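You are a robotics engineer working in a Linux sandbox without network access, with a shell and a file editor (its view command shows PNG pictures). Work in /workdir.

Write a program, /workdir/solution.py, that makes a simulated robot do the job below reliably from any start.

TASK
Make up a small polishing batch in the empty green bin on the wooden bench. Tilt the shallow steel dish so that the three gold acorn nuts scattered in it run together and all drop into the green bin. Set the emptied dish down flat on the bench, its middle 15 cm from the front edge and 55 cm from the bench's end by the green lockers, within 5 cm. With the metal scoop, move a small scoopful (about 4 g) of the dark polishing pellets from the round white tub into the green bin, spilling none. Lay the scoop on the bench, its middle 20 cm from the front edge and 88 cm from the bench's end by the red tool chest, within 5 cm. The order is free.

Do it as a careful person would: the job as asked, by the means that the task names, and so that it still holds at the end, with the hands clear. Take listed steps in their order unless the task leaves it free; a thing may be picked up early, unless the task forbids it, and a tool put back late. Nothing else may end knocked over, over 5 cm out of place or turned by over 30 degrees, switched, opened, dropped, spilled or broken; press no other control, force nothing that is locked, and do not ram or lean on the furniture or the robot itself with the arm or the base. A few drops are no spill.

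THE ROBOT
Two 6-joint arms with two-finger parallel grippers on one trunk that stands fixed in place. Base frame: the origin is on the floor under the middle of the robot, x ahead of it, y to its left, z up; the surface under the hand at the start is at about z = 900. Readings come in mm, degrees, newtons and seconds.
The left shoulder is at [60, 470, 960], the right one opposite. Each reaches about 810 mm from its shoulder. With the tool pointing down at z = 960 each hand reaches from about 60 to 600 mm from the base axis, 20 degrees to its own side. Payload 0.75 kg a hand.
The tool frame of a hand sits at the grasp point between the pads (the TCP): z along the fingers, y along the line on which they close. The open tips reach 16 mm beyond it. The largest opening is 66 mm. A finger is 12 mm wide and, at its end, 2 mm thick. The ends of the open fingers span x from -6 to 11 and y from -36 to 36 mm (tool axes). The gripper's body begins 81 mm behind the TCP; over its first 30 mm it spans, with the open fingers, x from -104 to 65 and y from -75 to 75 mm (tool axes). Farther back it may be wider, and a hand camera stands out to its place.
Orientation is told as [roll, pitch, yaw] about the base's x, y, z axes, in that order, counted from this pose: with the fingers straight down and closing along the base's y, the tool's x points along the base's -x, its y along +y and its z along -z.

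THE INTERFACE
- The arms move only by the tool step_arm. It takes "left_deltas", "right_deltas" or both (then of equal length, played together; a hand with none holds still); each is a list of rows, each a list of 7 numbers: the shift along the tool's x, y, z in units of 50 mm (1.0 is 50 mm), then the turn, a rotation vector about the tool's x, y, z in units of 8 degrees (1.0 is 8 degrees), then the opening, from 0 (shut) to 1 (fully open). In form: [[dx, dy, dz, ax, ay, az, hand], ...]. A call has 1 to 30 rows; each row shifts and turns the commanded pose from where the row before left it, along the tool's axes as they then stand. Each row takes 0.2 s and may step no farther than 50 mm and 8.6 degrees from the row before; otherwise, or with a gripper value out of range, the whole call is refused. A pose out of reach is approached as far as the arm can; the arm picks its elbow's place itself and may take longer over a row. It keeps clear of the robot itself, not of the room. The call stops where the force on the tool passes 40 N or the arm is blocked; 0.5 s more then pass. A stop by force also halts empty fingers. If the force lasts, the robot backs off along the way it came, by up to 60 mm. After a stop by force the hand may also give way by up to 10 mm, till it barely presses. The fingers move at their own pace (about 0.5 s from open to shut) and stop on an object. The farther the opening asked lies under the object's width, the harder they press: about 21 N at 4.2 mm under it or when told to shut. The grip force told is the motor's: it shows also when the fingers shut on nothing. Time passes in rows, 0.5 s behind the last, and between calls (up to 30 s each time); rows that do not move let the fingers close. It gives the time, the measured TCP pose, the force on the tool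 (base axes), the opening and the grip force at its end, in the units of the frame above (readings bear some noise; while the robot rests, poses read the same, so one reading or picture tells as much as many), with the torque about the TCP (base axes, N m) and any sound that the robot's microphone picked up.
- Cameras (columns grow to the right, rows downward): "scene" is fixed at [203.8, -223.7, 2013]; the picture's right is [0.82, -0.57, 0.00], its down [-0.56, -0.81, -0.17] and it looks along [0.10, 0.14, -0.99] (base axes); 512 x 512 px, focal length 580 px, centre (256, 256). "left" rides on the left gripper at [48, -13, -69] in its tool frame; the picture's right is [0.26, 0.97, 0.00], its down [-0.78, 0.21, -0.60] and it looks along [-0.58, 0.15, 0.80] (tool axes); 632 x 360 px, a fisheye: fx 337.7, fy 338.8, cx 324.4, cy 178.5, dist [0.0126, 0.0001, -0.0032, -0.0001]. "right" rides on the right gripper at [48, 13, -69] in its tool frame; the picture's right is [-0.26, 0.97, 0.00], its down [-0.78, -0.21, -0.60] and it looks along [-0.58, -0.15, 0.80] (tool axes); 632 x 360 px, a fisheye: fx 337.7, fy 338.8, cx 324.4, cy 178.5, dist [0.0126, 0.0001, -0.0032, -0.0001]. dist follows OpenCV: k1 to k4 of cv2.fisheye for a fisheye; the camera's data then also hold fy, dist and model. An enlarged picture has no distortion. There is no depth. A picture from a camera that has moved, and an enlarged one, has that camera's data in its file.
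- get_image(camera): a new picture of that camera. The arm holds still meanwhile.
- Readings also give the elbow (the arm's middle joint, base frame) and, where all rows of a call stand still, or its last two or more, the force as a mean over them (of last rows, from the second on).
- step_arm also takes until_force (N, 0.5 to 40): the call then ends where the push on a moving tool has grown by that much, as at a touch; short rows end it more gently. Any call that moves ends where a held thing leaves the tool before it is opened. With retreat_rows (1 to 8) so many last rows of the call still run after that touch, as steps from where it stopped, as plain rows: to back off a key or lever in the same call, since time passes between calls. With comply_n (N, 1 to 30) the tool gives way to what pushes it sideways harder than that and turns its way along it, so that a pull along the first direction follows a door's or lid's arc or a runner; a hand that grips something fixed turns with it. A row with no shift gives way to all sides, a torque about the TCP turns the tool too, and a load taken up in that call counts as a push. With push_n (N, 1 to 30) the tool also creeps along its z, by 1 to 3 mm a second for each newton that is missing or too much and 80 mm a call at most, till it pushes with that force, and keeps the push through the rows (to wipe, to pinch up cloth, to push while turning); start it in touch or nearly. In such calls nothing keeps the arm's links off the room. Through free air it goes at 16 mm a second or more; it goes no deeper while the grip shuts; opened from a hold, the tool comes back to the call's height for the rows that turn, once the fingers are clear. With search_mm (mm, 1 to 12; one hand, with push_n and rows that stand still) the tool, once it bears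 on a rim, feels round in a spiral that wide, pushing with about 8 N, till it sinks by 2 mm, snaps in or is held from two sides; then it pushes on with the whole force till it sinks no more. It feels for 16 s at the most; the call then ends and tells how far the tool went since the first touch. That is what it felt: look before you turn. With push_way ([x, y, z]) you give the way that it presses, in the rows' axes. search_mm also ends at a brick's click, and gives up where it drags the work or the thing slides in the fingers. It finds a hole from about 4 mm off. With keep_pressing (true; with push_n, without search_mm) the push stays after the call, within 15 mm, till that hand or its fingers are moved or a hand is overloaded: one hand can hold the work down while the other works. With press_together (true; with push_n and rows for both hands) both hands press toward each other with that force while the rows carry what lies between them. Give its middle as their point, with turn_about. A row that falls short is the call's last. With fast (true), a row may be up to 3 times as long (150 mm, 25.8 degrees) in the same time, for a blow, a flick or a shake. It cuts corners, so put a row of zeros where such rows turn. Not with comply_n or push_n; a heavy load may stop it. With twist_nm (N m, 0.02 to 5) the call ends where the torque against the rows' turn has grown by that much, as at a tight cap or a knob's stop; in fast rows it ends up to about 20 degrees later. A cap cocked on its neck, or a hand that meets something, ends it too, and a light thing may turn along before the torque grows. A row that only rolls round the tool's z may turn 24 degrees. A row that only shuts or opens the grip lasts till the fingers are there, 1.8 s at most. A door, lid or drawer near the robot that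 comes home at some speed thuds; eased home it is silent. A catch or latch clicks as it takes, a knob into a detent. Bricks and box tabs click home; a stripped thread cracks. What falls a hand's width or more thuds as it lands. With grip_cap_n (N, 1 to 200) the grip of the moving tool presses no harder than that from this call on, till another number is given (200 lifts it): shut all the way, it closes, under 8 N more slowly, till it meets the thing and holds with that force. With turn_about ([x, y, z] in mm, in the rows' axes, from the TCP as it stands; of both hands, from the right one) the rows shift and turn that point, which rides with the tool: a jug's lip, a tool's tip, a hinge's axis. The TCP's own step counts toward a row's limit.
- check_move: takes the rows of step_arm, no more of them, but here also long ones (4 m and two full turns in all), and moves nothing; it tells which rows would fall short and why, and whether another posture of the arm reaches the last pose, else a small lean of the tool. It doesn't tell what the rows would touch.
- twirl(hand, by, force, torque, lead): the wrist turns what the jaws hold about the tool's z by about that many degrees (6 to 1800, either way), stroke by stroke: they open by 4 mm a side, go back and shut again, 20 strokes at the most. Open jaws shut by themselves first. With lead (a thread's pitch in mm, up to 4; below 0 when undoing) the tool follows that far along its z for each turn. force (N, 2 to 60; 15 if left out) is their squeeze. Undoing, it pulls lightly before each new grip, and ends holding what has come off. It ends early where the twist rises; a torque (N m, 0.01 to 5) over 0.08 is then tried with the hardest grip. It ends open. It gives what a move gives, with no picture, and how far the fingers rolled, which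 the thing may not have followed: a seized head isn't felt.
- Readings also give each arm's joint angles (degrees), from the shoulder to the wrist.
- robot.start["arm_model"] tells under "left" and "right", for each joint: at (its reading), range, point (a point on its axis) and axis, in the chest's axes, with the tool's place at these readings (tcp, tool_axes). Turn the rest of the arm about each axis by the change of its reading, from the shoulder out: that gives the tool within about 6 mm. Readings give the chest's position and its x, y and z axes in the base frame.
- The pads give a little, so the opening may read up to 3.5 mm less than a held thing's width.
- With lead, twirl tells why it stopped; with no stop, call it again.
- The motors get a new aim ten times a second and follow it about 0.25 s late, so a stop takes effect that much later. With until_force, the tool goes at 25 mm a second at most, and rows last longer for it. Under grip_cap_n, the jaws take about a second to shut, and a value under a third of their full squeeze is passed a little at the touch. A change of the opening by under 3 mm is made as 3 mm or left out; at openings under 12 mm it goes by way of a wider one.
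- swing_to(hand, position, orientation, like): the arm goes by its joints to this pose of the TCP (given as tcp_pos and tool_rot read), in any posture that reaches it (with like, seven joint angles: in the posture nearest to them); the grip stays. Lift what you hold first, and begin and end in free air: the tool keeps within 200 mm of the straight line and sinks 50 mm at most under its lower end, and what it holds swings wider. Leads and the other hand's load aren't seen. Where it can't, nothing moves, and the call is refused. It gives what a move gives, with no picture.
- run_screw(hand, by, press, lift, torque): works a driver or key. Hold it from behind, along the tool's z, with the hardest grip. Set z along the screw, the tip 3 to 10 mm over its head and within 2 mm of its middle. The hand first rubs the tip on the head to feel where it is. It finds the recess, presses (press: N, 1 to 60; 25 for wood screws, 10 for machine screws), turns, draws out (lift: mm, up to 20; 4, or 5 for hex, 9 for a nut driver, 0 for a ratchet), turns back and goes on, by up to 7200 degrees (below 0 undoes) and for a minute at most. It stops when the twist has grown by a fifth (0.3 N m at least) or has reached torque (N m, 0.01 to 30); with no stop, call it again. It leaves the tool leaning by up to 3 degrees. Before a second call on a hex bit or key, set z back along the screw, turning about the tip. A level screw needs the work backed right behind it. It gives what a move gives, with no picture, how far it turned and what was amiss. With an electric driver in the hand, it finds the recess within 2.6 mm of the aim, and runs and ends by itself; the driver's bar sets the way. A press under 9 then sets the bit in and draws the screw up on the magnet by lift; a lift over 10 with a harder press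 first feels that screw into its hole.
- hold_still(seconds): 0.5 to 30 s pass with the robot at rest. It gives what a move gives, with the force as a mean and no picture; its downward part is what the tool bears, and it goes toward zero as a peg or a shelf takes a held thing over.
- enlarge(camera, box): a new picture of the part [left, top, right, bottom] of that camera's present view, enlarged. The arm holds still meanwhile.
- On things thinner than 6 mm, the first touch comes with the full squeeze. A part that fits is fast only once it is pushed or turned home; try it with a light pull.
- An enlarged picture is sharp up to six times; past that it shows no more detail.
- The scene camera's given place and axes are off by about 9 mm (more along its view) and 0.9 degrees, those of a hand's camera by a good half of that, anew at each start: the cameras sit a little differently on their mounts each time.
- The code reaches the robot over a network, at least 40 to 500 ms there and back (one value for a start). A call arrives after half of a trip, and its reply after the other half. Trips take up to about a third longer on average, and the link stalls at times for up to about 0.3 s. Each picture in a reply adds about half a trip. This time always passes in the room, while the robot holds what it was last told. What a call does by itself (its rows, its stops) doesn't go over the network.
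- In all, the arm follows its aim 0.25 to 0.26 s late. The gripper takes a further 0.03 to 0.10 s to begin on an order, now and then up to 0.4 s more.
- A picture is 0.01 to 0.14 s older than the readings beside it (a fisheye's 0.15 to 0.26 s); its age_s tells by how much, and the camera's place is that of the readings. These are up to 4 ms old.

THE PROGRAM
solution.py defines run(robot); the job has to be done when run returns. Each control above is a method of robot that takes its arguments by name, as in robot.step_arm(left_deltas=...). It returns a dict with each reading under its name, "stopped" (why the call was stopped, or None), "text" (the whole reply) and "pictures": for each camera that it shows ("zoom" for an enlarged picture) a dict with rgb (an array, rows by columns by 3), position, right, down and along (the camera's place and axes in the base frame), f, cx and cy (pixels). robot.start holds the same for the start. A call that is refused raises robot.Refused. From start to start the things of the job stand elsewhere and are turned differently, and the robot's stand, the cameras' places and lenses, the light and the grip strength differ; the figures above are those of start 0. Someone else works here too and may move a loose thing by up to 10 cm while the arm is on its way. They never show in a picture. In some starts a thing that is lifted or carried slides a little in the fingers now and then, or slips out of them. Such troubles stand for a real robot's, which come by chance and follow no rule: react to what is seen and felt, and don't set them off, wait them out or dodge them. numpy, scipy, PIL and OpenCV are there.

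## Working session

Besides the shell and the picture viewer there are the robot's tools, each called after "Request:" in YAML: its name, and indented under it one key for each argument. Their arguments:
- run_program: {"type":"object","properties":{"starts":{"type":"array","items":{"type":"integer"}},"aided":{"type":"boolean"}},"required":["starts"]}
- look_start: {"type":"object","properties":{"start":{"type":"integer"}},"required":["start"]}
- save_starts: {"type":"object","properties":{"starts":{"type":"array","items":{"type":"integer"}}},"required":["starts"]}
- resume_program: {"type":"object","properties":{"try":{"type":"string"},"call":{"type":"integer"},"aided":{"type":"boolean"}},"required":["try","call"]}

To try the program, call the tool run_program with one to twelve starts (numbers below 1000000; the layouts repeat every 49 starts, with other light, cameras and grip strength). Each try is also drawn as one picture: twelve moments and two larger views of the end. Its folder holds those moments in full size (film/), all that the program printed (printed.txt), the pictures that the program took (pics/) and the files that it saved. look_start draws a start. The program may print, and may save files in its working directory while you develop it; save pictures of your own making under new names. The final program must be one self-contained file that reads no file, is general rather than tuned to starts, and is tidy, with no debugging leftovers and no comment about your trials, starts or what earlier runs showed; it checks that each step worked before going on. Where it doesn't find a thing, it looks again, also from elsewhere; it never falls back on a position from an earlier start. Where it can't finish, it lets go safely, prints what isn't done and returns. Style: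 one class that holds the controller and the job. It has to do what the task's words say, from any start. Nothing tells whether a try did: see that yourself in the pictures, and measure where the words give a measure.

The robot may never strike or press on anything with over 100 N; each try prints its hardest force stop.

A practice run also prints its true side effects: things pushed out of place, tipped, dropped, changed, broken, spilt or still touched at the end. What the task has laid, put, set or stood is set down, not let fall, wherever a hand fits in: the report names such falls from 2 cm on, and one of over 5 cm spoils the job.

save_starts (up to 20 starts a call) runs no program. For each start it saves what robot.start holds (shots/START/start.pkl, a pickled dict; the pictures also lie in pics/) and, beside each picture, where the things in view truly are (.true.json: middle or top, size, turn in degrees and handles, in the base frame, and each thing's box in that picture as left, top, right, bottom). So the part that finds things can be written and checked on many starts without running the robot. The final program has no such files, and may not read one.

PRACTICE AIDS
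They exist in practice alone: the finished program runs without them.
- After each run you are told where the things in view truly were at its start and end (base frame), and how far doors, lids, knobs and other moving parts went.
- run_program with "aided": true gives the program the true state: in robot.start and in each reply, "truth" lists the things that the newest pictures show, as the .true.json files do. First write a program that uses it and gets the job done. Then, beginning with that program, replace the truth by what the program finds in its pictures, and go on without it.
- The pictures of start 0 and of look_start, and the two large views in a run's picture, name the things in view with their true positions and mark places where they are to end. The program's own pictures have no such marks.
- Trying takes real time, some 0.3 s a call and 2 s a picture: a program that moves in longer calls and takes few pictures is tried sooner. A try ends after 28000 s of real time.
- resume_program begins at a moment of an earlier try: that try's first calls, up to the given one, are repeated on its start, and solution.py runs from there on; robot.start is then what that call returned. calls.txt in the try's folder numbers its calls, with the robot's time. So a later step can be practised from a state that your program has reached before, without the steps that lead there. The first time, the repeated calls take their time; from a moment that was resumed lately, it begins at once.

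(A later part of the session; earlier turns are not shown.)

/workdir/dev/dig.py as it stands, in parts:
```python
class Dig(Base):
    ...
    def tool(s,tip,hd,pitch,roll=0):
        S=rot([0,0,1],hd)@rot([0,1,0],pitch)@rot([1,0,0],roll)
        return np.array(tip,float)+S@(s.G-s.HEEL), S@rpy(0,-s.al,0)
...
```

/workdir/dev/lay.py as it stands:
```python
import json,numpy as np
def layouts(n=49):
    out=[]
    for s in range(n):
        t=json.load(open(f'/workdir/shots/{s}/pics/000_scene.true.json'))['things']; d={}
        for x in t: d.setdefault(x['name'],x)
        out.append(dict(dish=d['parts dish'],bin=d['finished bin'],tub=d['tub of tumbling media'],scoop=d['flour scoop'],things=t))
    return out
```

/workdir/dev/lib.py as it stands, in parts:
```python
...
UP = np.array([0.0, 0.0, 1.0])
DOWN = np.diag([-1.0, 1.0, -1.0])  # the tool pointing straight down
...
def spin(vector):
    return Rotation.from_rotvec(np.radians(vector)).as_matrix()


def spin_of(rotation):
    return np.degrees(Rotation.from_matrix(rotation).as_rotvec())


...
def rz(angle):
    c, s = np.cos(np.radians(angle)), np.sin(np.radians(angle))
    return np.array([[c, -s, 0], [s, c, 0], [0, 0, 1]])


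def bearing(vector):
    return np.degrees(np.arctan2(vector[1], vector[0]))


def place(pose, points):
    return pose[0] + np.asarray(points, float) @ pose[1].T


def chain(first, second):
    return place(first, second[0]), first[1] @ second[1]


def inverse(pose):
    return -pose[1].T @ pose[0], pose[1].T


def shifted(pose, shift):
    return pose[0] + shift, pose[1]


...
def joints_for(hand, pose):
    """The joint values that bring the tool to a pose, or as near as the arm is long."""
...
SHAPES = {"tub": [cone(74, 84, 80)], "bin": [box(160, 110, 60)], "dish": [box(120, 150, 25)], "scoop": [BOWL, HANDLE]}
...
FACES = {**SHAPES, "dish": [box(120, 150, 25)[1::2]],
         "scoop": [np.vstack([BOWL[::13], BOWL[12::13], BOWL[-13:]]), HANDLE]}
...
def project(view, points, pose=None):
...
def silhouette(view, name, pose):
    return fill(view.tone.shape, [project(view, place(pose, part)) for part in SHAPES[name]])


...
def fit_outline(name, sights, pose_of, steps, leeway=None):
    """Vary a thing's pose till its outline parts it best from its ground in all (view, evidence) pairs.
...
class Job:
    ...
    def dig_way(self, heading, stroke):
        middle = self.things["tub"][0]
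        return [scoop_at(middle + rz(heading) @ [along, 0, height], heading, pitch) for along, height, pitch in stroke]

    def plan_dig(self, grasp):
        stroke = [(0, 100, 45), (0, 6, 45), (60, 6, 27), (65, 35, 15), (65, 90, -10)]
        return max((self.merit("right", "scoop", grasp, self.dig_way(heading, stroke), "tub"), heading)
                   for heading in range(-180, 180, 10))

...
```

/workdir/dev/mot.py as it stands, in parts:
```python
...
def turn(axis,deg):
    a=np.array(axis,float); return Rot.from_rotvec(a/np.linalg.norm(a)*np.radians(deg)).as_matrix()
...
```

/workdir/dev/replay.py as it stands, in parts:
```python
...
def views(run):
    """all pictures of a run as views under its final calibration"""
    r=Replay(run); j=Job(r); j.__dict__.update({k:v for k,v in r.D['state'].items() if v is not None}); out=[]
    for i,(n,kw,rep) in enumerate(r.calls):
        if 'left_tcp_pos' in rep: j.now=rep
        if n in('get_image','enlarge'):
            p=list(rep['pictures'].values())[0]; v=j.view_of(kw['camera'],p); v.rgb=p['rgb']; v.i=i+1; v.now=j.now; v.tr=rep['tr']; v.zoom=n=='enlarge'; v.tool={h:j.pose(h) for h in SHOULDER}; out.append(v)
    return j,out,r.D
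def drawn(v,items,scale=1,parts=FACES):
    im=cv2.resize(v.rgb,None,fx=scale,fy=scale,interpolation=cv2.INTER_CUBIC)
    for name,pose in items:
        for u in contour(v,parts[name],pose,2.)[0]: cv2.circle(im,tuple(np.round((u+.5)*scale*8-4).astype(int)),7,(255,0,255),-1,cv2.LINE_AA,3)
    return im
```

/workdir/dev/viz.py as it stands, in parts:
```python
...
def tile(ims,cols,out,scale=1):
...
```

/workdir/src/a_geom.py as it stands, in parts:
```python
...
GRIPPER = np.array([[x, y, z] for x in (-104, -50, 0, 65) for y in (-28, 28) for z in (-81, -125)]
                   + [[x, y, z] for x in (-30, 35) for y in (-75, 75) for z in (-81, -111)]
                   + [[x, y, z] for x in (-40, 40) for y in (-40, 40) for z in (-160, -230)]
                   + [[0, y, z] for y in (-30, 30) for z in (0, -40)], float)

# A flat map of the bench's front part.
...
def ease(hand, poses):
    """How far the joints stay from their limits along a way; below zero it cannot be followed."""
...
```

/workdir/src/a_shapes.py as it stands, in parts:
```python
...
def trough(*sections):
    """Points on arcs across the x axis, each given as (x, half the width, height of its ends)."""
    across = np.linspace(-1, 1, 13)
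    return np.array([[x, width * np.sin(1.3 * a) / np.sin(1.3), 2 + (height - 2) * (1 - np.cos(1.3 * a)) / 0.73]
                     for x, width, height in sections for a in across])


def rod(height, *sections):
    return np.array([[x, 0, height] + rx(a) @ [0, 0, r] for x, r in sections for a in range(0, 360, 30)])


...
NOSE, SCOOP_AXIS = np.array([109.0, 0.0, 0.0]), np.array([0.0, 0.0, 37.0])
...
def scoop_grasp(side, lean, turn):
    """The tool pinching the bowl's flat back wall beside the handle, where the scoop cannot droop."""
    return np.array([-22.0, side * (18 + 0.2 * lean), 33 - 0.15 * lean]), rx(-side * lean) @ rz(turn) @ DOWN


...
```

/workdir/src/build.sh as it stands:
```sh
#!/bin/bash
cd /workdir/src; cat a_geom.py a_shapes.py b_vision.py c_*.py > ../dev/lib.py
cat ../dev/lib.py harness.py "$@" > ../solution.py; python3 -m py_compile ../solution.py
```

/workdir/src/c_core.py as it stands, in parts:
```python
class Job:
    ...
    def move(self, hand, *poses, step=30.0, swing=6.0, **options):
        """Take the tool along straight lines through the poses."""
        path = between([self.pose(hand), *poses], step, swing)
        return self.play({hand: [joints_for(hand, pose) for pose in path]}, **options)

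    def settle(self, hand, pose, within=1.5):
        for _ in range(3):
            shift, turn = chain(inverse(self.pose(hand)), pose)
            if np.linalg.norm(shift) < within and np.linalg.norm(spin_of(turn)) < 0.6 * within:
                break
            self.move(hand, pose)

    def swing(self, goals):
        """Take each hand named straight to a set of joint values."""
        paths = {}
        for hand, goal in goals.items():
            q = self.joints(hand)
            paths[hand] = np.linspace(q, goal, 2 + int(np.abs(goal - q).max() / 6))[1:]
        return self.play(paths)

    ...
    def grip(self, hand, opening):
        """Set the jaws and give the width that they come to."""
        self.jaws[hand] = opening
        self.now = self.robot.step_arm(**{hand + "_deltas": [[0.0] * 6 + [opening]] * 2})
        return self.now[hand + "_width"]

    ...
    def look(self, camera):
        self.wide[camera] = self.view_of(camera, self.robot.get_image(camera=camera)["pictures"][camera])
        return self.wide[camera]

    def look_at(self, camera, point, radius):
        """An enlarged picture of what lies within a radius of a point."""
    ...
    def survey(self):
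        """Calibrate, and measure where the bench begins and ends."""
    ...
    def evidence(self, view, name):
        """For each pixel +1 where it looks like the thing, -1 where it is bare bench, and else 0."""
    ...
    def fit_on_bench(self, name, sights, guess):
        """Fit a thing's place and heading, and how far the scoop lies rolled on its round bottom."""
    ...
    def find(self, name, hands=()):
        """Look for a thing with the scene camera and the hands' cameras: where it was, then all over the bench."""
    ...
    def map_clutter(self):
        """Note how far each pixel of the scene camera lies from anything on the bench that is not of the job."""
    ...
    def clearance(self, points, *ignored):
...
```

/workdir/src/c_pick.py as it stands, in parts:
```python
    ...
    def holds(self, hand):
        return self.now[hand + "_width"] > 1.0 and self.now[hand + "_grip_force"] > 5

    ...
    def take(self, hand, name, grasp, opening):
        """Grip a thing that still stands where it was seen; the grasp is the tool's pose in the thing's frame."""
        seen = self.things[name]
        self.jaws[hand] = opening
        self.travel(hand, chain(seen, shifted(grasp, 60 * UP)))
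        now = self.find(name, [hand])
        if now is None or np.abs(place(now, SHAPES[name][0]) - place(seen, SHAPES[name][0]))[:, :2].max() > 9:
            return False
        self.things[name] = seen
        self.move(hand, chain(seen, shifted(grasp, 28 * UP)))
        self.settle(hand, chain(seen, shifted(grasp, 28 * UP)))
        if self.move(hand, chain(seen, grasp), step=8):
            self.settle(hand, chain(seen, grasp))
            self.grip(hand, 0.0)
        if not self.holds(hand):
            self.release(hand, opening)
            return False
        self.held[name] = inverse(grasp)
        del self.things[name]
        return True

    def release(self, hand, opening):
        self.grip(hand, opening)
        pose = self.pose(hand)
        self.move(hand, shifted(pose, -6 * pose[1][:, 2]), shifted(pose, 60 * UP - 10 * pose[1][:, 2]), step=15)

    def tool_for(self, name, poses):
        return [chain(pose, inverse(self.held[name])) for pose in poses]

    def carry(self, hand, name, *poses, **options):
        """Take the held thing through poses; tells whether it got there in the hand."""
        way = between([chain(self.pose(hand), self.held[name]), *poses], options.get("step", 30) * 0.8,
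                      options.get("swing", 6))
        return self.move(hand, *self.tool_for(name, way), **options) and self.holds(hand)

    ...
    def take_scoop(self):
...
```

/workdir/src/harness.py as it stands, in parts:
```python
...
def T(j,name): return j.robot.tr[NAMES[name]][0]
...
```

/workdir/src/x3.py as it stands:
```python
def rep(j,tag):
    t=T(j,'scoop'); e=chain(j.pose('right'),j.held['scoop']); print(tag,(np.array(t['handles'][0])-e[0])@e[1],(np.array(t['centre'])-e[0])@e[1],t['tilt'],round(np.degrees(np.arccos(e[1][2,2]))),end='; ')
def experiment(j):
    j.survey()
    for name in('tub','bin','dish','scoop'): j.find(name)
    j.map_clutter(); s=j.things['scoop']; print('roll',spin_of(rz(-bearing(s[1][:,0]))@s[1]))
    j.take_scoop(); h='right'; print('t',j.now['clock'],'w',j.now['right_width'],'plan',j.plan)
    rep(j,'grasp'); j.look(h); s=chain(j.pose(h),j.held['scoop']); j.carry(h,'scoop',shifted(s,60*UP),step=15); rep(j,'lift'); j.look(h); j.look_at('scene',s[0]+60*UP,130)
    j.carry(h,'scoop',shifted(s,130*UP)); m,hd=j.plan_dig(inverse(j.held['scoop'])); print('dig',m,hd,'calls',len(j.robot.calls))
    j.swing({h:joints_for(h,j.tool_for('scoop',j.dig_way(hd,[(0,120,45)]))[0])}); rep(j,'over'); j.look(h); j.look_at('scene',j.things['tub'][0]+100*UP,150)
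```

Request:
run_program:
  starts: [32,1,14]
  aided: true

```text
start 32: the program ran to its end; ended at 66 s after 57 calls; force stops 0; side effects: media scoop is still touched; picture: runs/018_start32/film.png
truly, at the start (base frame, mm): parts dish middle [370.0, 200.0, 912.0], turned 0.0 degrees; finished bin middle [370.0, 30.0, 930.0], turned 90.0 degrees; tarnished acorn nut middle [340.0, 220.0, 919.0], turned 0.0 degrees; tarnished acorn nut middle [370.0, 175.0, 919.0], turned 0.0 degrees; tarnished acorn nut middle [400.0, 220.0, 919.0], turned 0.0 degrees; flour scoop middle [390.0, -374.0, 921.0], turned 5.0 degrees; tub of tumbling media middle [390.0, -144.0, 940.0], turned 92.0 degrees; idle screw middle [549.0, -350.0, 970.0], turned to 0.0 degrees (shut 0.0, open 180.0); carburettor top middle [600.0, -350.0, 1025.0], turned -90.0 degrees; new spark plug middle [590.0, 460.0, 944.0], turned 0.0 degrees; used spark plug middle [590.0, 420.0, 944.0], turned 0.0 degrees; horn fuse middle [600.0, -514.0, 937.0], turned -90.0 degrees; sooty spark plug middle [590.0, 380.0, 944.0], turned 0.0 degrees; choke knob middle [628.0, -388.0, 998.0], slid to -0.0 (shut 0.0, open 15.0); lamp fuse middle [600.0, -560.0, 937.0], turned -90.0 degrees; spark plug rack middle [590.0, 400.0, 912.0], turned -90.0 degrees
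truly, at the end (base frame, mm): parts dish middle [370.0, 200.0, 912.0], turned 0.0 degrees; finished bin middle [370.0, 30.0, 930.0], turned 90.0 degrees; tarnished acorn nut middle [340.0, 220.0, 919.0], turned 0.0 degrees; tarnished acorn nut middle [370.0, 175.0, 919.0], turned 0.0 degrees; tarnished acorn nut middle [400.0, 220.0, 919.0], turned 0.0 degrees; flour scoop middle [449.0, -154.0, 1117.0], turned -10.0 degrees; tub of tumbling media middle [390.0, -144.0, 940.0], turned 92.0 degrees; fitted spark plug middle [600.0, -65.0, 1001.0], turned -90.0 degrees; carburettor top middle [600.0, -350.0, 1025.0], turned -90.0 degrees; cylinder head middle [588.0, -100.0, 947.0], turned -90.0 degrees; idle screw middle [549.0, -350.0, 970.0], turned to 0.0 degrees (shut 0.0, open 180.0); carburettor middle [606.0, -350.0, 957.0], turned -90.0 degrees; choke knob middle [628.0, -388.0, 998.0], slid to -0.0 (shut 0.0, open 15.0); voltage dial middle [752.0, -115.0, 960.0], turned to 0.0 degrees (shut 0.0, open 180.0); fan lead plug middle [810.0, -110.0, 1060.0], turned -90.0 degrees; supply switch middle [747.0, 15.0, 954.0], turned to -0.0 degrees (shut 0.0, open 50.0)
truly, parts that move: idle screw turns from 0 (shut) to 180 (open) degrees: 0 at the start, 0 to 0 on the way, 0 at the end; choke knob slides from 0 (shut) to 15 (open) mm: -0 at the start, -0 to -0 on the way, -0 at the end; remote button slides from 0 (shut) to 5 (open) mm: -0 at the start, -0 to -0 on the way, -0 at the end; relay drawer slides from 0 (shut) to 304 (open) mm: 0 at the start, 0 to 0 on the way, 0 at the end; bearing drawer slides from 0 (shut) to 304 (open) mm: 0 at the start, 0 to 0 on the way, 0 at the end; voltage dial turns from 0 (shut) to 180 (open) degrees: 0 at the start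, 0 to 0 on the way, 0 at the end; supply switch turns from 0 (shut) to 50 (open) degrees: -0 at the start, -0 to -0 on the way, -0 at the end
roll [-13.3  -0.   -0. ]
t 59.5 w 1.9 plan [-13. -13. -19. -19. -13. -13. -19. -19.]
grasp [-61.4   2.2  25.5] [ 3.9  4.4 21.6] 0 13; lift [-61.7   1.7  25.1] [ 3.7  4.2 21.3] 1 13; dig -13.487488456179108 170 calls 54
over [-64.9   4.3  25.8] [ 0.4  5.7 22.2] 47 45;

start 1: the program ran to its end; ended at 87 s after 64 calls; force stops 0; side effects: media scoop is still touched; picture: runs/018_start1/film.png
truly, at the start (base frame, mm): parts dish middle [470.0, 150.0, 912.0], turned 0.0 degrees; finished bin middle [452.0, 5.0, 930.0], turned -89.0 degrees; tarnished acorn nut middle [440.0, 170.0, 919.0], turned 0.0 degrees; tarnished acorn nut middle [470.0, 125.0, 919.0], turned 0.0 degrees; tarnished acorn nut middle [500.0, 170.0, 919.0], turned 0.0 degrees; main bench top top [730.0, -250.0, 900.0], turned -90.0 degrees; flour scoop middle [481.0, -399.0, 921.0], turned -105.0 degrees; tub of tumbling media middle [483.0, -163.0, 940.0], turned -170.0 degrees; idle screw middle [649.0, -400.0, 970.0], turned to 0.0 degrees (shut 0.0, open 180.0); carburettor top middle [700.0, -400.0, 1025.0], turned -90.0 degrees; relay drawer middle [490.0, 483.0, 767.0], slid to 0.0 (shut 0.0, open 304.0); bearing drawer middle [490.0, -494.0, 767.0], slid to 0.0 (shut 0.0, open 304.0); hex bolt middle [630.0, 650.0, 924.0], turned 17.0 degrees
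truly, at the end (base frame, mm): parts dish middle [470.0, 150.0, 912.0], turned 0.0 degrees; finished bin middle [452.0, 5.0, 930.0], turned -89.0 degrees; tarnished acorn nut middle [440.0, 170.0, 919.0], turned 0.0 degrees; tarnished acorn nut middle [470.0, 125.0, 919.0], turned 0.0 degrees; tarnished acorn nut middle [500.0, 170.0, 919.0], turned 0.0 degrees; main bench top top [730.0, -250.0, 900.0], turned -90.0 degrees; flour scoop middle [546.0, -173.0, 1114.0], turned -11.0 degrees; tub of tumbling media middle [483.0, -163.0, 940.0], turned -170.0 degrees; fitted spark plug middle [700.0, -115.0, 1001.0], turned -90.0 degrees; cylinder head middle [688.0, -150.0, 947.0], turned -90.0 degrees; carburettor top middle [700.0, -400.0, 1025.0], turned -90.0 degrees; idle screw middle [649.0, -400.0, 970.0], turned to 0.0 degrees (shut 0.0, open 180.0); carburettor middle [706.0, -400.0, 957.0], turned -90.0 degrees; choke knob middle [728.0, -438.0, 998.0], slid to -0.0 (shut 0.0, open 15.0); voltage dial middle [852.0, -165.0, 960.0], turned to 0.0 degrees (shut 0.0, open 180.0); fan lead plug middle [910.0, -160.0, 1060.0], turned -90.0 degrees
truly, parts that move: idle screw turns from 0 (shut) to 180 (open) degrees: 0 at the start, 0 to 0 on the way, 0 at the end; relay drawer slides from 0 (shut) to 304 (open) mm: 0 at the start, 0 to 0 on the way, 0 at the end; bearing drawer slides from 0 (shut) to 304 (open) mm: 0 at the start, 0 to 0 on the way, 0 at the end; choke knob slides from 0 (shut) to 15 (open) mm: -0 at the start, -0 to -0 on the way, -0 at the end; voltage dial turns from 0 (shut) to 180 (open) degrees: 0 at the start, 0 to 0 on the way, 0 at the end
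roll [-6.1 -0.  -0. ]
t 71.8 w 1.8 plan [-13. -13. -19. -19. -13. -13. -19. -19.]
grasp [-63.6  -2.4  24.1] [ 1.4 -1.  20.7] 0 6; lift [-64.   -2.7  24.4] [ 1.7 -0.6 20.8] 0 6; dig -13.487488456179108 170 calls 60
over [-65.5  -5.3  24. ] [-0.1 -3.5 20.6] 46 46;

start 14: the program ran to its end; ended at 75 s after 60 calls; force stops 0; side effects: none; picture: runs/018_start14/film.png
truly, at the start (base frame, mm): parts dish middle [470.0, 150.0, 912.0], turned 0.0 degrees; finished bin middle [454.0, -27.0, 930.0], turned 84.0 degrees; tarnished acorn nut middle [440.0, 170.0, 919.0], turned 0.0 degrees; tarnished acorn nut middle [470.0, 125.0, 919.0], turned 0.0 degrees; tarnished acorn nut middle [500.0, 170.0, 919.0], turned 0.0 degrees; main bench top top [730.0, -250.0, 900.0], turned -90.0 degrees; flour scoop middle [544.0, -456.0, 921.0], turned -55.0 degrees; tub of tumbling media middle [428.0, -210.0, 940.0], turned -2.0 degrees; relay drawer middle [490.0, 483.0, 767.0], slid to 0.0 (shut 0.0, open 304.0); hex bolt middle [630.0, 650.0, 924.0], turned 17.0 degrees
truly, at the end (base frame, mm): parts dish middle [470.0, 150.0, 912.0], turned 0.0 degrees; finished bin middle [454.0, -27.0, 930.0], turned 84.0 degrees; tarnished acorn nut middle [440.0, 170.0, 919.0], turned 0.0 degrees; tarnished acorn nut middle [470.0, 125.0, 919.0], turned 0.0 degrees; tarnished acorn nut middle [500.0, 170.0, 919.0], turned 0.0 degrees; main bench top top [730.0, -250.0, 900.0], turned -90.0 degrees; flour scoop middle [546.0, -458.0, 921.0], turned -57.0 degrees; tub of tumbling media middle [428.0, -210.0, 940.0], turned -2.0 degrees; fitted spark plug middle [700.0, -115.0, 1001.0], turned -90.0 degrees; idle screw middle [649.0, -400.0, 970.0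], turned to 0.0 degrees (shut 0.0, open 180.0); carburettor top middle [700.0, -400.0, 1025.0], turned -90.0 degrees; cylinder head middle [688.0, -150.0, 947.0], turned -90.0 degrees; carburettor middle [706.0, -400.0, 957.0], turned -90.0 degrees; choke knob middle [728.0, -438.0, 998.0], slid to -0.0 (shut 0.0, open 15.0); voltage dial middle [852.0, -165.0, 960.0], turned to 0.0 degrees (shut 0.0, open 180.0); fan lead plug middle [910.0, -160.0, 1060.0], turned -90.0 degrees
truly, parts that move: relay drawer slides from 0 (shut) to 304 (open) mm: 0 at the start, 0 to 0 on the way, 0 at the end; idle screw turns from 0 (shut) to 180 (open) degrees: 0 at the start, 0 to 0 on the way, 0 at the end; bearing drawer slides from 0 (shut) to 304 (open) mm: 0 at the start, 0 to 0 on the way, 0 at the end; choke knob slides from 0 (shut) to 15 (open) mm: -0 at the start, -0 to -0 on the way, -0 at the end; voltage dial turns from 0 (shut) to 180 (open) degrees: 0 at the start, 0 to 0 on the way, 0 at the end
roll [-7.  0.  0.]
t 67.4 w 1.7 plan [-13. -13. -19. -19. -13. -13. -19. -19.]
grasp [-67.6 -14.5  22.4] [ -1.6 -12.4  18.6] 0 6; STOP 54 stopped in row 5 (right hand): the held thing left the tool; the commanded pose is now the
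lift [-70.5  -8.4 -31.3] [ -5.3  -5.9 -35.4] 22 6; dig -13.487488456179108 170 calls 57
over [  26.   268.1 -217.7] [  61.7  221.5 -187.3] 21 45;
```

```bash
cd /workdir/dev; cat > r16.py <<'EOF'
from replay import *
ims=[]
for n in(32,1,14):
    j,V,D=views(f'018_start{n}')
    H=[v for v in V if v.camera=='right'][-4:]
    for k,v in enumerate(H):
        ims.append(drawn(v,[('scoop',chain(v.tool['right'],j.held['scoop']))]) if k in(1,2) else v.rgb)
    if n==14:
        last=None
        for i,(name,kw,rep) in enumerate(D['calls']):
            t=rep['tr'].get('flour scoop')
            if t and i>36: print(i+1,name,t[0]['centre'],t[0]['handles'],t[0]['yaw'],t[0]['tilt'],rep.get('right_tcp_pos'),rep.get('right_contact_force'),rep.get('right_width'))
        print(j.zero,j.mount)
tile([ims[i] for i in(0,1,3,4,5,7,8,9,10)],3,'m.png',.85)
EOF
python3 r16.py
```

```text
38 enlarge [544.0, -456.0, 921.0] [[583.0, -509.0, 925.0]] -55.0 0 None None None
39 get_image [544.0, -456.0, 921.0] [[583.0, -509.0, 925.0]] -55.0 0 None None None
40 enlarge [544.0, -456.0, 921.0] [[583.0, -509.0, 925.0]] -55.0 0 None None None
41 step_arm [544.0, -456.0, 921.0] [[583.0, -509.0, 925.0]] -55.0 0 [182.2, -633.1, 1228.4] [2.8, -1.6, 0.4] 22.8
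42 step_arm [544.0, -456.0, 921.0] [[583.0, -509.0, 925.0]] -55.0 0 [544.3, -493.2, 1113.2] [-20.6, 1.9, -12.7] 22.8
43 step_arm [544.0, -456.0, 921.0] [[583.0, -509.0, 925.0]] -55.0 0 [533.9, -487.0, 985.1] [14.1, -2.6, 3.1] 22.8
44 get_image [544.0, -456.0, 921.0] [[583.0, -509.0, 925.0]] -55.0 0 None None None
45 enlarge [544.0, -456.0, 921.0] [[583.0, -509.0, 925.0]] -55.0 0 None None None
46 step_arm [544.0, -456.0, 921.0] [[583.0, -509.0, 925.0]] -55.0 0 [539.9, -485.8, 967.7] [2.6, -2.0, 5.1] 22.8
47 step_arm [544.0, -456.0, 921.0] [[583.0, -509.0, 925.0]] -55.0 0 [538.8, -488.1, 959.3] [0.5, 0.7, 5.4] 22.8
48 step_arm [544.0, -456.0, 921.0] [[583.0, -509.0, 925.0]] -55.0 0 [537.9, -484.8, 960.3] [-13.9, -0.2, -4.9] 22.8
49 step_arm [544.0, -456.0, 921.0] [[583.0, -509.0, 925.0]] -55.0 0 [541.5, -487.0, 962.1] [-13.2, 2.1, -2.9] 22.8
50 step_arm [544.0, -456.0, 921.0] [[583.0, -509.0, 925.0]] -55.0 0 [539.6, -483.6, 935.1] [2.7, -2.0, 5.8] 22.8
51 step_arm [544.0, -456.0, 921.0] [[583.0, -509.0, 925.0]] -55.0 0 [541.3, -484.5, 934.4] [-16.3, 1.3, -3.0] 22.8
52 step_arm [544.0, -455.0, 921.0] [[582.0, -509.0, 925.0]] -56.0 0 [541.7, -484.5, 934.5] [-12.3, 1.0, -0.1] 1.7
53 get_image [544.0, -455.0, 921.0] [[582.0, -509.0, 925.0]] -56.0 0 None None None
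54 step_arm [546.0, -458.0, 921.0] [[584.0, -511.0, 925.0]] -57.0 22 [542.8, -483.5, 988.8] [5.9, -0.5, 3.7] 0.0
55 get_image [546.0, -458.0, 921.0] [[584.0, -511.0, 925.0]] -57.0 22 None None None
56 enlarge [546.0, -458.0, 921.0] [[584.0, -512.0, 925.0]] -57.0 21 None None None
57 step_arm [546.0, -458.0, 921.0] [[584.0, -512.0, 925.0]] -57.0 21 [540.1, -483.9, 1065.0] [-10.7, 1.4, -8.6] 0.0
58 step_arm [546.0, -458.0, 921.0] [[584.0, -512.0, 925.0]] -57.0 21 [488.0, -225.7, 1135.0] [14.7, 11.5, 7.0] 0.0
59 get_image [546.0, -458.0, 921.0] [[584.0, -512.0, 925.0]] -57.0 21 None None None
60 enlarge [546.0, -458.0, 921.0] [[584.0, -512.0, 925.0]] -57.0 21 None None None
{'left': array([ 0.6,  0. , -0.1, -2.6,  1.2, -0.5]), 'right': array([ 0.2,  0.5, -0.9, -2.6,  4.7,  1.7])} {'left': array([ 0.3,  1.7, -2.4, -0.2, -0.1, -0. ]), 'right': array([-1.1,  1.1,  3.2,  0.6, -0. ,  0.1]), 'scene': array([-0.4, -6.1, -6.1,  0.3,  0.5,  0.5])}
```

View /workdir/dev/m.png

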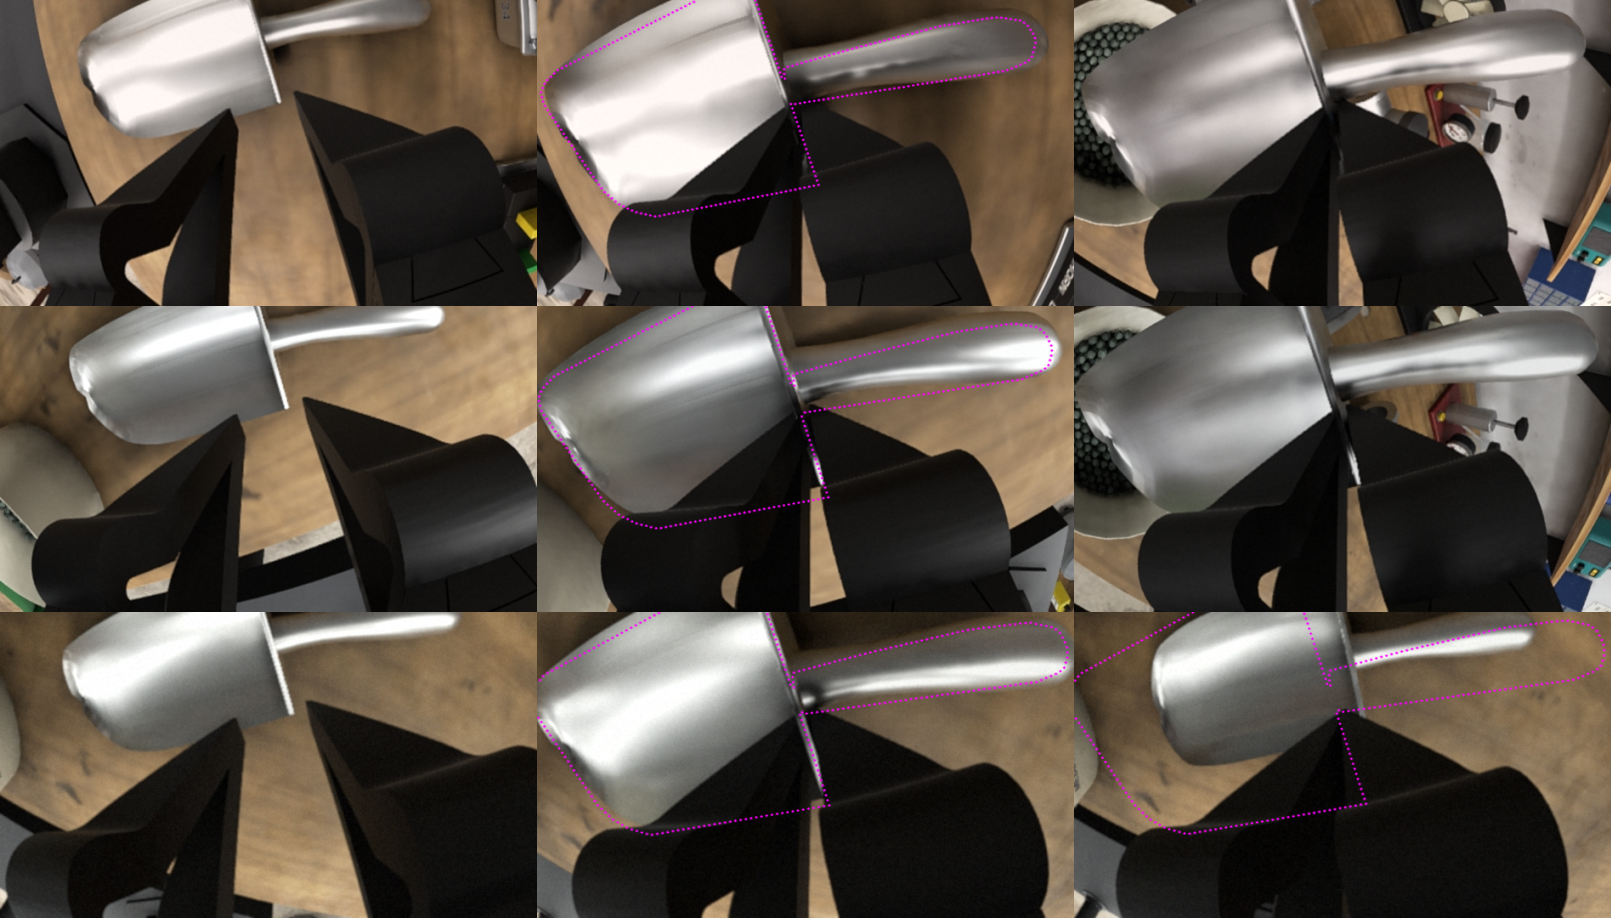

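```bash
cd /workdir/dev; cat > f2.py <<'EOF'
from replay import *
from scipy.interpolate import PchipInterpolator as P
groups=[]
def add(j,vs):
    j.things={}; t=vs[0].tr['flour scoop'][0]; assert t['tilt']==0
    p=j.fit_on_bench('scoop',[(vs[0],j.evidence(vs[0],'scoop'))],(np.array([*t['centre'][:2],900.]),rz(t['yaw']+180)))[0]
    p=(np.append(place(p,[0,0,30])[:2],900),rz(bearing(p[1][:,0]))); g=[]
    for v in vs:
        e=j.evidence(v,'scoop'); m=cv2.morphologyEx((e>0).astype(np.uint8),cv2.MORPH_OPEN,np.ones((3,3)))&cv2.dilate(silhouette(v,'scoop',p),np.ones((25,25)))
        c=np.vstack([q[:,0] for q in cv2.findContours(m,cv2.RETR_EXTERNAL,cv2.CHAIN_APPROX_NONE)[0] if len(q)>100])
        wood=cv2.dilate((e<-.5).astype(np.uint8),np.ones((5,5)))&(1-cv2.dilate((v.tone[...,2]<-1.2).astype(np.uint8),np.ones((9,9))))
        c=c[wood[c[:,1],c[:,0]]>0][::6].astype(float); g.append((v,c))
    groups.append((p,g))
for n in(27,39,47):
    j,V,D=views(f'016_start{n}'); add(j,[v for v in V if v.i==36])
for n in(32,1,14):
    j,V,D=views(f'018_start{n}'); H=[v for v in V if v.camera=='right'][-4]
    z=[v for v in V if v.zoom and v.i<H.i and v.tool['right'][0][2]>1150][-1]; add(j,[z,H])
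X=np.array([-23,53,70,85,97,105,109.5])
x0=np.r_[[36,37.5,37,35,29,20,7],[33,33,28,22,16,10,4],[-23,109.5,-109.5,25],[3,7.5,9.3,8.7,6.7,6]].astype(float)
def shape(x):
    X[0],X[-1]=x[14:16]; t=np.r_[np.linspace(X[0],90,25),np.linspace(92,X[-1],12)]; w,h=(P(X,x[7*k:7*k+7])(t) for k in range(2))
    return np.vstack([np.c_[t,w,h],np.c_[t,-w,h][::-1]]),trough(*zip(t[::3],w[::3],h[::3])),rod(x[17],*zip((x[16],-105,-95,-75,-45,X[0]),x[18:24]))
def dist(c,a):
    d=np.roll(a,-1,0)-a; t=np.clip(((c[:,None]-a)*d).sum(-1)/((d*d).sum(-1)+1e-9),0,1)
    return np.linalg.norm(c[:,None]-a-t[...,None]*d,axis=-1).min(1)
def hull(u): return u[cv2.convexHull(u.astype(np.float32),returnPoints=False)[:,0]]
def each(p):
    for k,(pose,g) in enumerate(groups):
        e=p[24+6*k:30+6*k]
        for i,(v,c) in enumerate(g): yield v,c,(pose[0]+[e[0],e[1],0]+i*e[3:],rz(e[2])@pose[1])
def res(p):
    rim,body,hd=shape(p[:24]); r=[]
    for v,c,pose in each(p):
        s=v.focal[0]/np.linalg.norm(pose[0]-v.pose[0]); pr=lambda q:project(v,place(pose,q))
        r.append(np.min([dist(c,pr(rim)),dist(c,hull(pr(body)))+.3*s,dist(c,hull(pr(hd)))],0)/s)
    return np.r_[np.concatenate(r),(p-p0)/np.r_[np.ones(14)*4,1,1,1,.3,np.ones(6)*2,[5,5,3,1,1,1]*6]*.7]
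p0=np.r_[x0,np.zeros(36)]
p=least_squares(res,p0,loss='soft_l1',f_scale=1,max_nfev=20).x
p=least_squares(res,p,loss='cauchy',f_scale=.6,max_nfev=15).x
print(p[:7],p[7:14],p[14:24],p[24:].reshape(-1,6),np.median(np.abs(res(p))),sep='\n')
rim,body,hd=shape(p[:24]); ims=[]
for v,c,pose in each(p):
    im=v.rgb.copy()
    for q,c in((project(v,place(pose,rim)),(255,0,255)),(hull(project(v,place(pose,hd))),(0,255,255))): cv2.polylines(im,[np.round(q*8).astype(np.int32)],True,c,1,cv2.LINE_AA,3)
    ims.append(im)
tile([ims[i] for i in(2,3,5,4,6,8)],3,'m.png',.8)
EOF
time python3 f2.py
```

```text
[35.5 35.  36.5 34.2 25.6 17.9  6.8]
[28.1 37.3 18.4 28.2  4.3 12.4 -0.6]
[ -24.7  108.3 -109.6   24.9    6.     8.9   10.     9.     6.7    5.1]
[[-0.1 -1.5  0.7  0.  -0.  -0. ]
 [ 2.4 -1.1 -0.7 -0.  -0.   0. ]
 [-1.5 -3.6 -0.9  0.  -0.  -0. ]
 [-1.8  1.5  0.1 -0.1  1.5 -0.4]
 [ 0.7  0.1 -0.2  1.2  0.7 -0.1]
 [-0.2  1.2 -0.1  0.6 -1.1 -0.5]]
0.5240350983665825
real	0m18.545s
user	0m20.769s
sys	0m0.634s
```

View /workdir/dev/m.png

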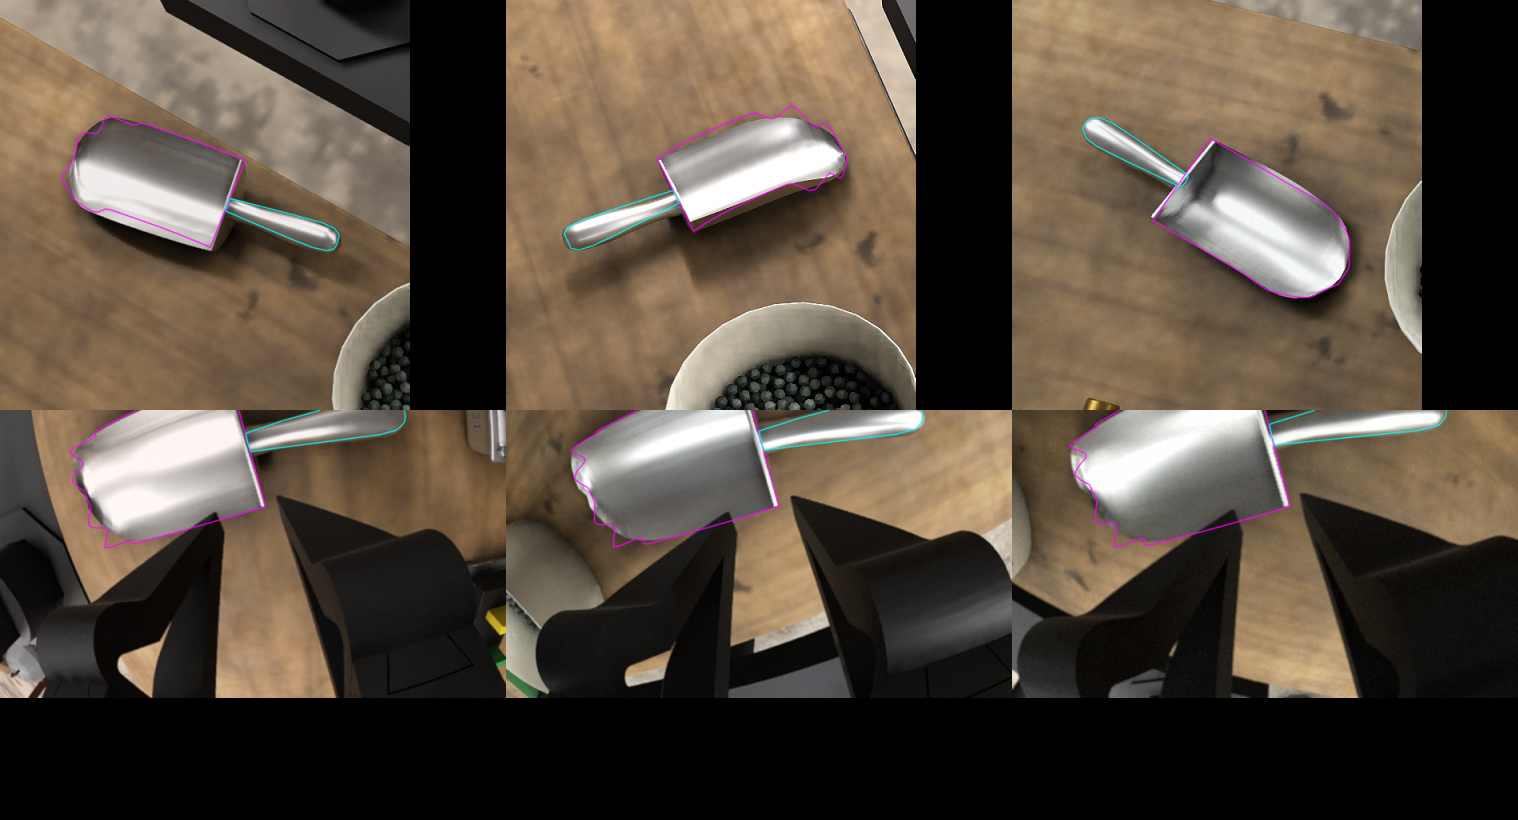

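```bash
cd /workdir/dev; cat > r17.py <<'EOF'
from replay import *
import lib
cases=[]
for n in(27,39,47):
    j,V,D=views(f'016_start{n}'); z=[v for v in V if v.i==36][0]; cases.append((j,[z]))
for run in('018_start32','018_start1','018_start14','017_start47','017_start32'):
    j,V,D=views(run); j.things={}; last=None
    for k,v in enumerate(V):
        if v.camera=='right' and v.i>34 and 950<v.tool['right'][0][2]<1005 and v.now['right_width']>20:
            z=[u for u in V[:k] if u.zoom][-1]
            if 'flour scoop' in z.tr and 'flour scoop' in v.tr and z.tr['flour scoop'][0]['centre']==v.tr['flour scoop'][0]['centre']!=last: cases.append((j,[z,v])); last=z.tr['flour scoop'][0]['centre']
for j,vs in cases:
    j.things={}
    for v in vs: v.e=j.evidence(v,'scoop')
print('true  ',[vs[0].tr['flour scoop'][0]['tilt'] for j,vs in cases])
for h,w in((33,36),(36,35),(39,35),(39,34),(41,34)):
    B=trough((-23.5,w,h),(53,w+1.5,h),(70,36.5,h*.86),(85,34.5,h*.66),(97,28,h*.45),(105,19,h*.27),(109,7,4))
    lib.SHAPES['scoop'][0]=B; lib.FACES['scoop'][0]=np.vstack([B[::13],B[12::13],B[-13:]]); out=[[],[],[]]
    for j,vs in cases:
        t=vs[0].tr['flour scoop'][0]; g=(np.array([*t['centre'][:2],900.]),rz(t['yaw']+180))
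        for k,S in enumerate((vs[:1],vs)):
            p,c,d=j.fit_on_bench('scoop',[(v,v.e) for v in S],g); g=p; out[k].append(int(spin_of(rz(-bearing(p[1][:,0]))@p[1])[0]))
        out[2].append(int(100*d))
    print(h,w,*out)
EOF
python3 r17.py
```

```text
true   [0, 0, 0, 0, 0, 0, 0, 0, 21, 0, 21]
33 36 [-2, -13, -12, -13, -6, -6, -12, -11, 12, -13, 5] [-2, -13, -12, -11, -9, -6, -11, -11, 12, -12, 9] [0, 0, 0, 0, 0, 0, 2, 0, 2, 0, 15]
36 35 [-1, -14, -13, -12, -3, -4, -11, -9, 11, -12, 7] [-1, -14, -11, -12, -8, -4, -13, -11, 12, -12, 8] [0, 0, 0, 0, 0, 0, 2, 1, 6, 1, 22]
39 35 [-3, -14, -13, -15, -1, -3, -13, -10, 12, -15, 4] [-3, -14, -13, -15, -10, -3, -11, -12, 14, -14, 3] [0, 0, 0, 3, 0, 0, 2, 8, 7, 2, 29]
39 34 [-1, -15, -13, -13, 0, -2, -10, -6, 11, -13, 0] [-1, -15, -13, -13, -6, -2, -21, -12, 12, -13, 2] [0, 0, 0, 3, 0, 1, 8, 8, 8, 6, 28]
41 34 [0, -15, -14, -15, 0, -1, -3, -6, 11, -16, 2] [-1, -5, -14, -16, -8, 0, -22, -9, 12, -14, 1] [0, 0, 0, 3, 0, 3, 8, 14, 9, 7, 30]
```

```bash
cd /workdir/src; python3 - <<'EOF'
p='a_geom.py'; s=open(p).read()
s=s.replace('''
                   + [[0, y, z] for y in (-30, 30) for z in (0, -40)], float)''',''', float)''')
open(p,'w').write(s)
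EOF
./build.sh x3.py; cd ../dev; cat > p2.py <<'EOF'
from replay import *
from lay import layouts
j,V,D=views('018_start32'); w=[v for v in V if v.camera=='scene' and not v.zoom and v.i<40][-1]; j.look=lambda c:w
j.things['scoop']=(np.array([395,-370,900.]),rz(185)); j.map_clutter(); del j.things['scoop']
stroke = [(0, 100, 45), (0, 6, 45), (60, 6, 27), (65, 35, 15), (65, 90, -10)]
for ch in product((1,-1),(0,20),(90,-90)):
    g=scoop_grasp(*ch); m,h=j.plan_dig(g); way=j.dig_way(h,stroke); tool=[chain(p,g) for p in way]
    print(ch,round(m),h,round(ease('right',tool)),[round(j.clearance(place(p,GRIPPER))) for p in tool],[round(j.clearance(place(p,np.vstack(SHAPES['scoop'])),'tub')) for p in way])
EOF
python3 p2.py
```

```text
(1, 0, 90) 14 -80 14 [80, 19, 20, 32, 26] [70, 37, 34, 33, 10]
(1, 0, -90) 27 140 27 [80, 31, 37, 32, 26] [35, 35, 50, 48, 45]
(1, 20, 90) 6 110 6 [76, 33, 33, 25, 27] [44, 17, 16, 20, 25]
(1, 20, -90) 34 120 35 [66, 32, 30, 25, 27] [41, 20, 35, 36, 31]
(-1, 0, 90) 22 -80 22 [80, 20, 20, 33, 35] [70, 37, 34, 33, 10]
(-1, 0, -90) 20 160 20 [80, 19, 18, 32, 26] [32, 35, 48, 42, 27]
(-1, 20, 90) 20 -80 20 [66, 22, 20, 31, 62] [70, 37, 34, 33, 10]
(-1, 20, -90) 13 -90 13 [67, 25, 22, 33, 41] [61, 22, 15, 8, 7]
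```

```bash
cd /workdir/src; python3 - <<'EOF'
p='c_pick.py'; s=open(p).read()
s=s.replace('''        self.things[name] = seen
        self.move(hand, chain(seen, shifted(grasp, 28 * UP)))
        self.settle(hand, chain(seen, shifted(grasp, 28 * UP)))
        if self.move(hand, chain(seen, grasp), step=8):
            self.settle(hand, chain(seen, grasp))
            self.grip(hand, 0.0)
        if not self.holds(hand):
            self.release(hand, opening)
            return False
        self.held[name] = inverse(grasp)
        del self.things[name]
        return True
''','''        self.move(hand, chain(now, shifted(grasp, 28 * UP)))
        self.settle(hand, chain(now, shifted(grasp, 28 * UP)), 2.5)
        if self.move(hand, chain(now, grasp), step=8):
            self.settle(hand, chain(now, grasp))
            self.grip(hand, 0.0)
        self.held[name] = inverse(grasp)
        if self.holds(hand) and self.carry(hand, name, shifted(now, 15 * UP), step=8):
            del self.things[name]
            return self.refit(hand, name)
        self.release(hand, opening)
        return False

    def refit(self, hand, name):
        """Measure how the held thing sits between the fingers, in whose plane it may slide and turn."""
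        tool, held = self.pose(hand), self.held[name]
        views = self.look(hand), self.look_at("scene", chain(tool, held)[0], 160)
        pose, *self.quality = fit_outline(name, [(view, self.evidence(view, name)) for view in views],
                                          lambda x: chain(tool, chain((x[:3], spin(x[3:])), held)),
                                          [3, 1, 3, 1, 6, 1], np.array([8, 1, 8, 1, 12, 1]))
        self.held[name] = chain(inverse(tool), pose)
        return True
''')
open(p,'w').write(s)
open('x4.py','w').write('''def rep(j,tag):
    t=T(j,'scoop'); e=chain(j.pose('right'),j.held['scoop']); g=np.array(T(j,'tub')['centre'])-40*UP-j.things['tub'][0]
    print(tag,(np.array(t['handles'][0])-g-e[0])@e[1],(np.array(t['centre'])-g-e[0])@e[1],end='; ')
def prepare(j):
    j.survey()
    for name in('tub','bin','dish','scoop'): j.find(name)
    j.map_clutter(); j.take_scoop(); h='right'; print('w',j.now['right_width'],j.plan,'held',inverse(j.held['scoop'])[0],spin_of(j.held['scoop'][1].T@DOWN),np.round(j.quality,2)*100)
    s=chain(j.pose(h),j.held['scoop']); rep(j,'lift')
    j.carry(h,'scoop',shifted(s,120*UP)); m,hd=j.plan_dig(inverse(j.held['scoop'])); print('dig',round(m),hd,'calls',len(j.robot.calls))
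    j.swing({h:joints_for(h,j.tool_for('scoop',j.dig_way(hd,[(0,120,45)]))[0])}); rep(j,'over')
    return hd
def trial(j,hd,name,stroke,step=8,swing=3):
    h='right'; t0=np.array(T(j,'tub')['centre']); way=lambda *s:j.dig_way(hd,s)
    a,z,p=stroke[0]
    j.carry(h,'scoop',*way((a,45,p))); j.settle(h,j.tool_for('scoop',way((a,45,p)))[0],2)
    j.carry(h,'scoop',*way(*stroke[:2]),step=step,swing=swing); n=place(chain(j.pose(h),j.held['scoop']),NOSE)-j.things['tub'][0]
    j.carry(h,'scoop',*way(*stroke[2:],(62,50,10),(62,100,-10)),step=step,swing=swing)
    t1=np.array(T(j,'tub')['centre']); print(name,rz(-hd)@n,'tub',rz(-hd)@(t1-t0),end=' | ')
    j.marks.append((name,len(j.robot.calls)+1)); j.look(h); j.look_at('scene',j.things['tub'][0]+100*UP,110)
    j.carry(h,'scoop',*way((45,85,5),(10,50,40),(0,45,60),(0,45,60)),step=20,swing=5)
    j.things['tub']=shifted(j.things['tub'],np.array(T(j,'tub')['centre'])-t0)
    if not j.holds(h): raise RuntimeError('lost')
STROKES={'A':[(10,7,45),(55,7,30),(62,15,22)],'B':[(-10,7,50),(50,7,30),(58,12,22)],'C':[(25,7,40),(62,7,27),(66,20,20)],
 'D':[(10,11,45),(55,11,30),(62,18,22)],'E':[(10,4,45),(55,4,30),(62,15,22)],'F':[(10,7,45),(45,7,32),(50,18,22)]}
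def experiment(j):
    hd=prepare(j)
    for name,s in STROKES.items(): trial(j,hd,name,s)
    j.marks.append(('end',len(j.robot.calls)+1)); j.look('right'); j.look_at('scene',j.things['tub'][0]+100*UP,110); rep(j,'end')
''')
EOF
./build.sh x4.py; cat > ../dev/dv.py <<'EOF'
from replay import *
import sys
ims=[]
for run in sys.argv[2:]:
    j,V,D=views(run); by={v.i:v for v in V}
    for name,i in D['marks']:
        im=(by[i].rgb[:300,:400] if sys.argv[1]=='h' else cv2.resize(by[i+1].rgb,(300,300),interpolation=cv2.INTER_AREA)).copy(); cv2.putText(im,run[9:]+name,(5,25),0,.8,(255,255,0),2); ims.append(im)
tile(ims,len(D['marks']) if sys.argv[1]!='h' else 4,'m.png' if sys.argv[1]=='h' else 'm2.png',.9 if sys.argv[1]=='h' else .8)
EOF
```

```text
(no output)
```

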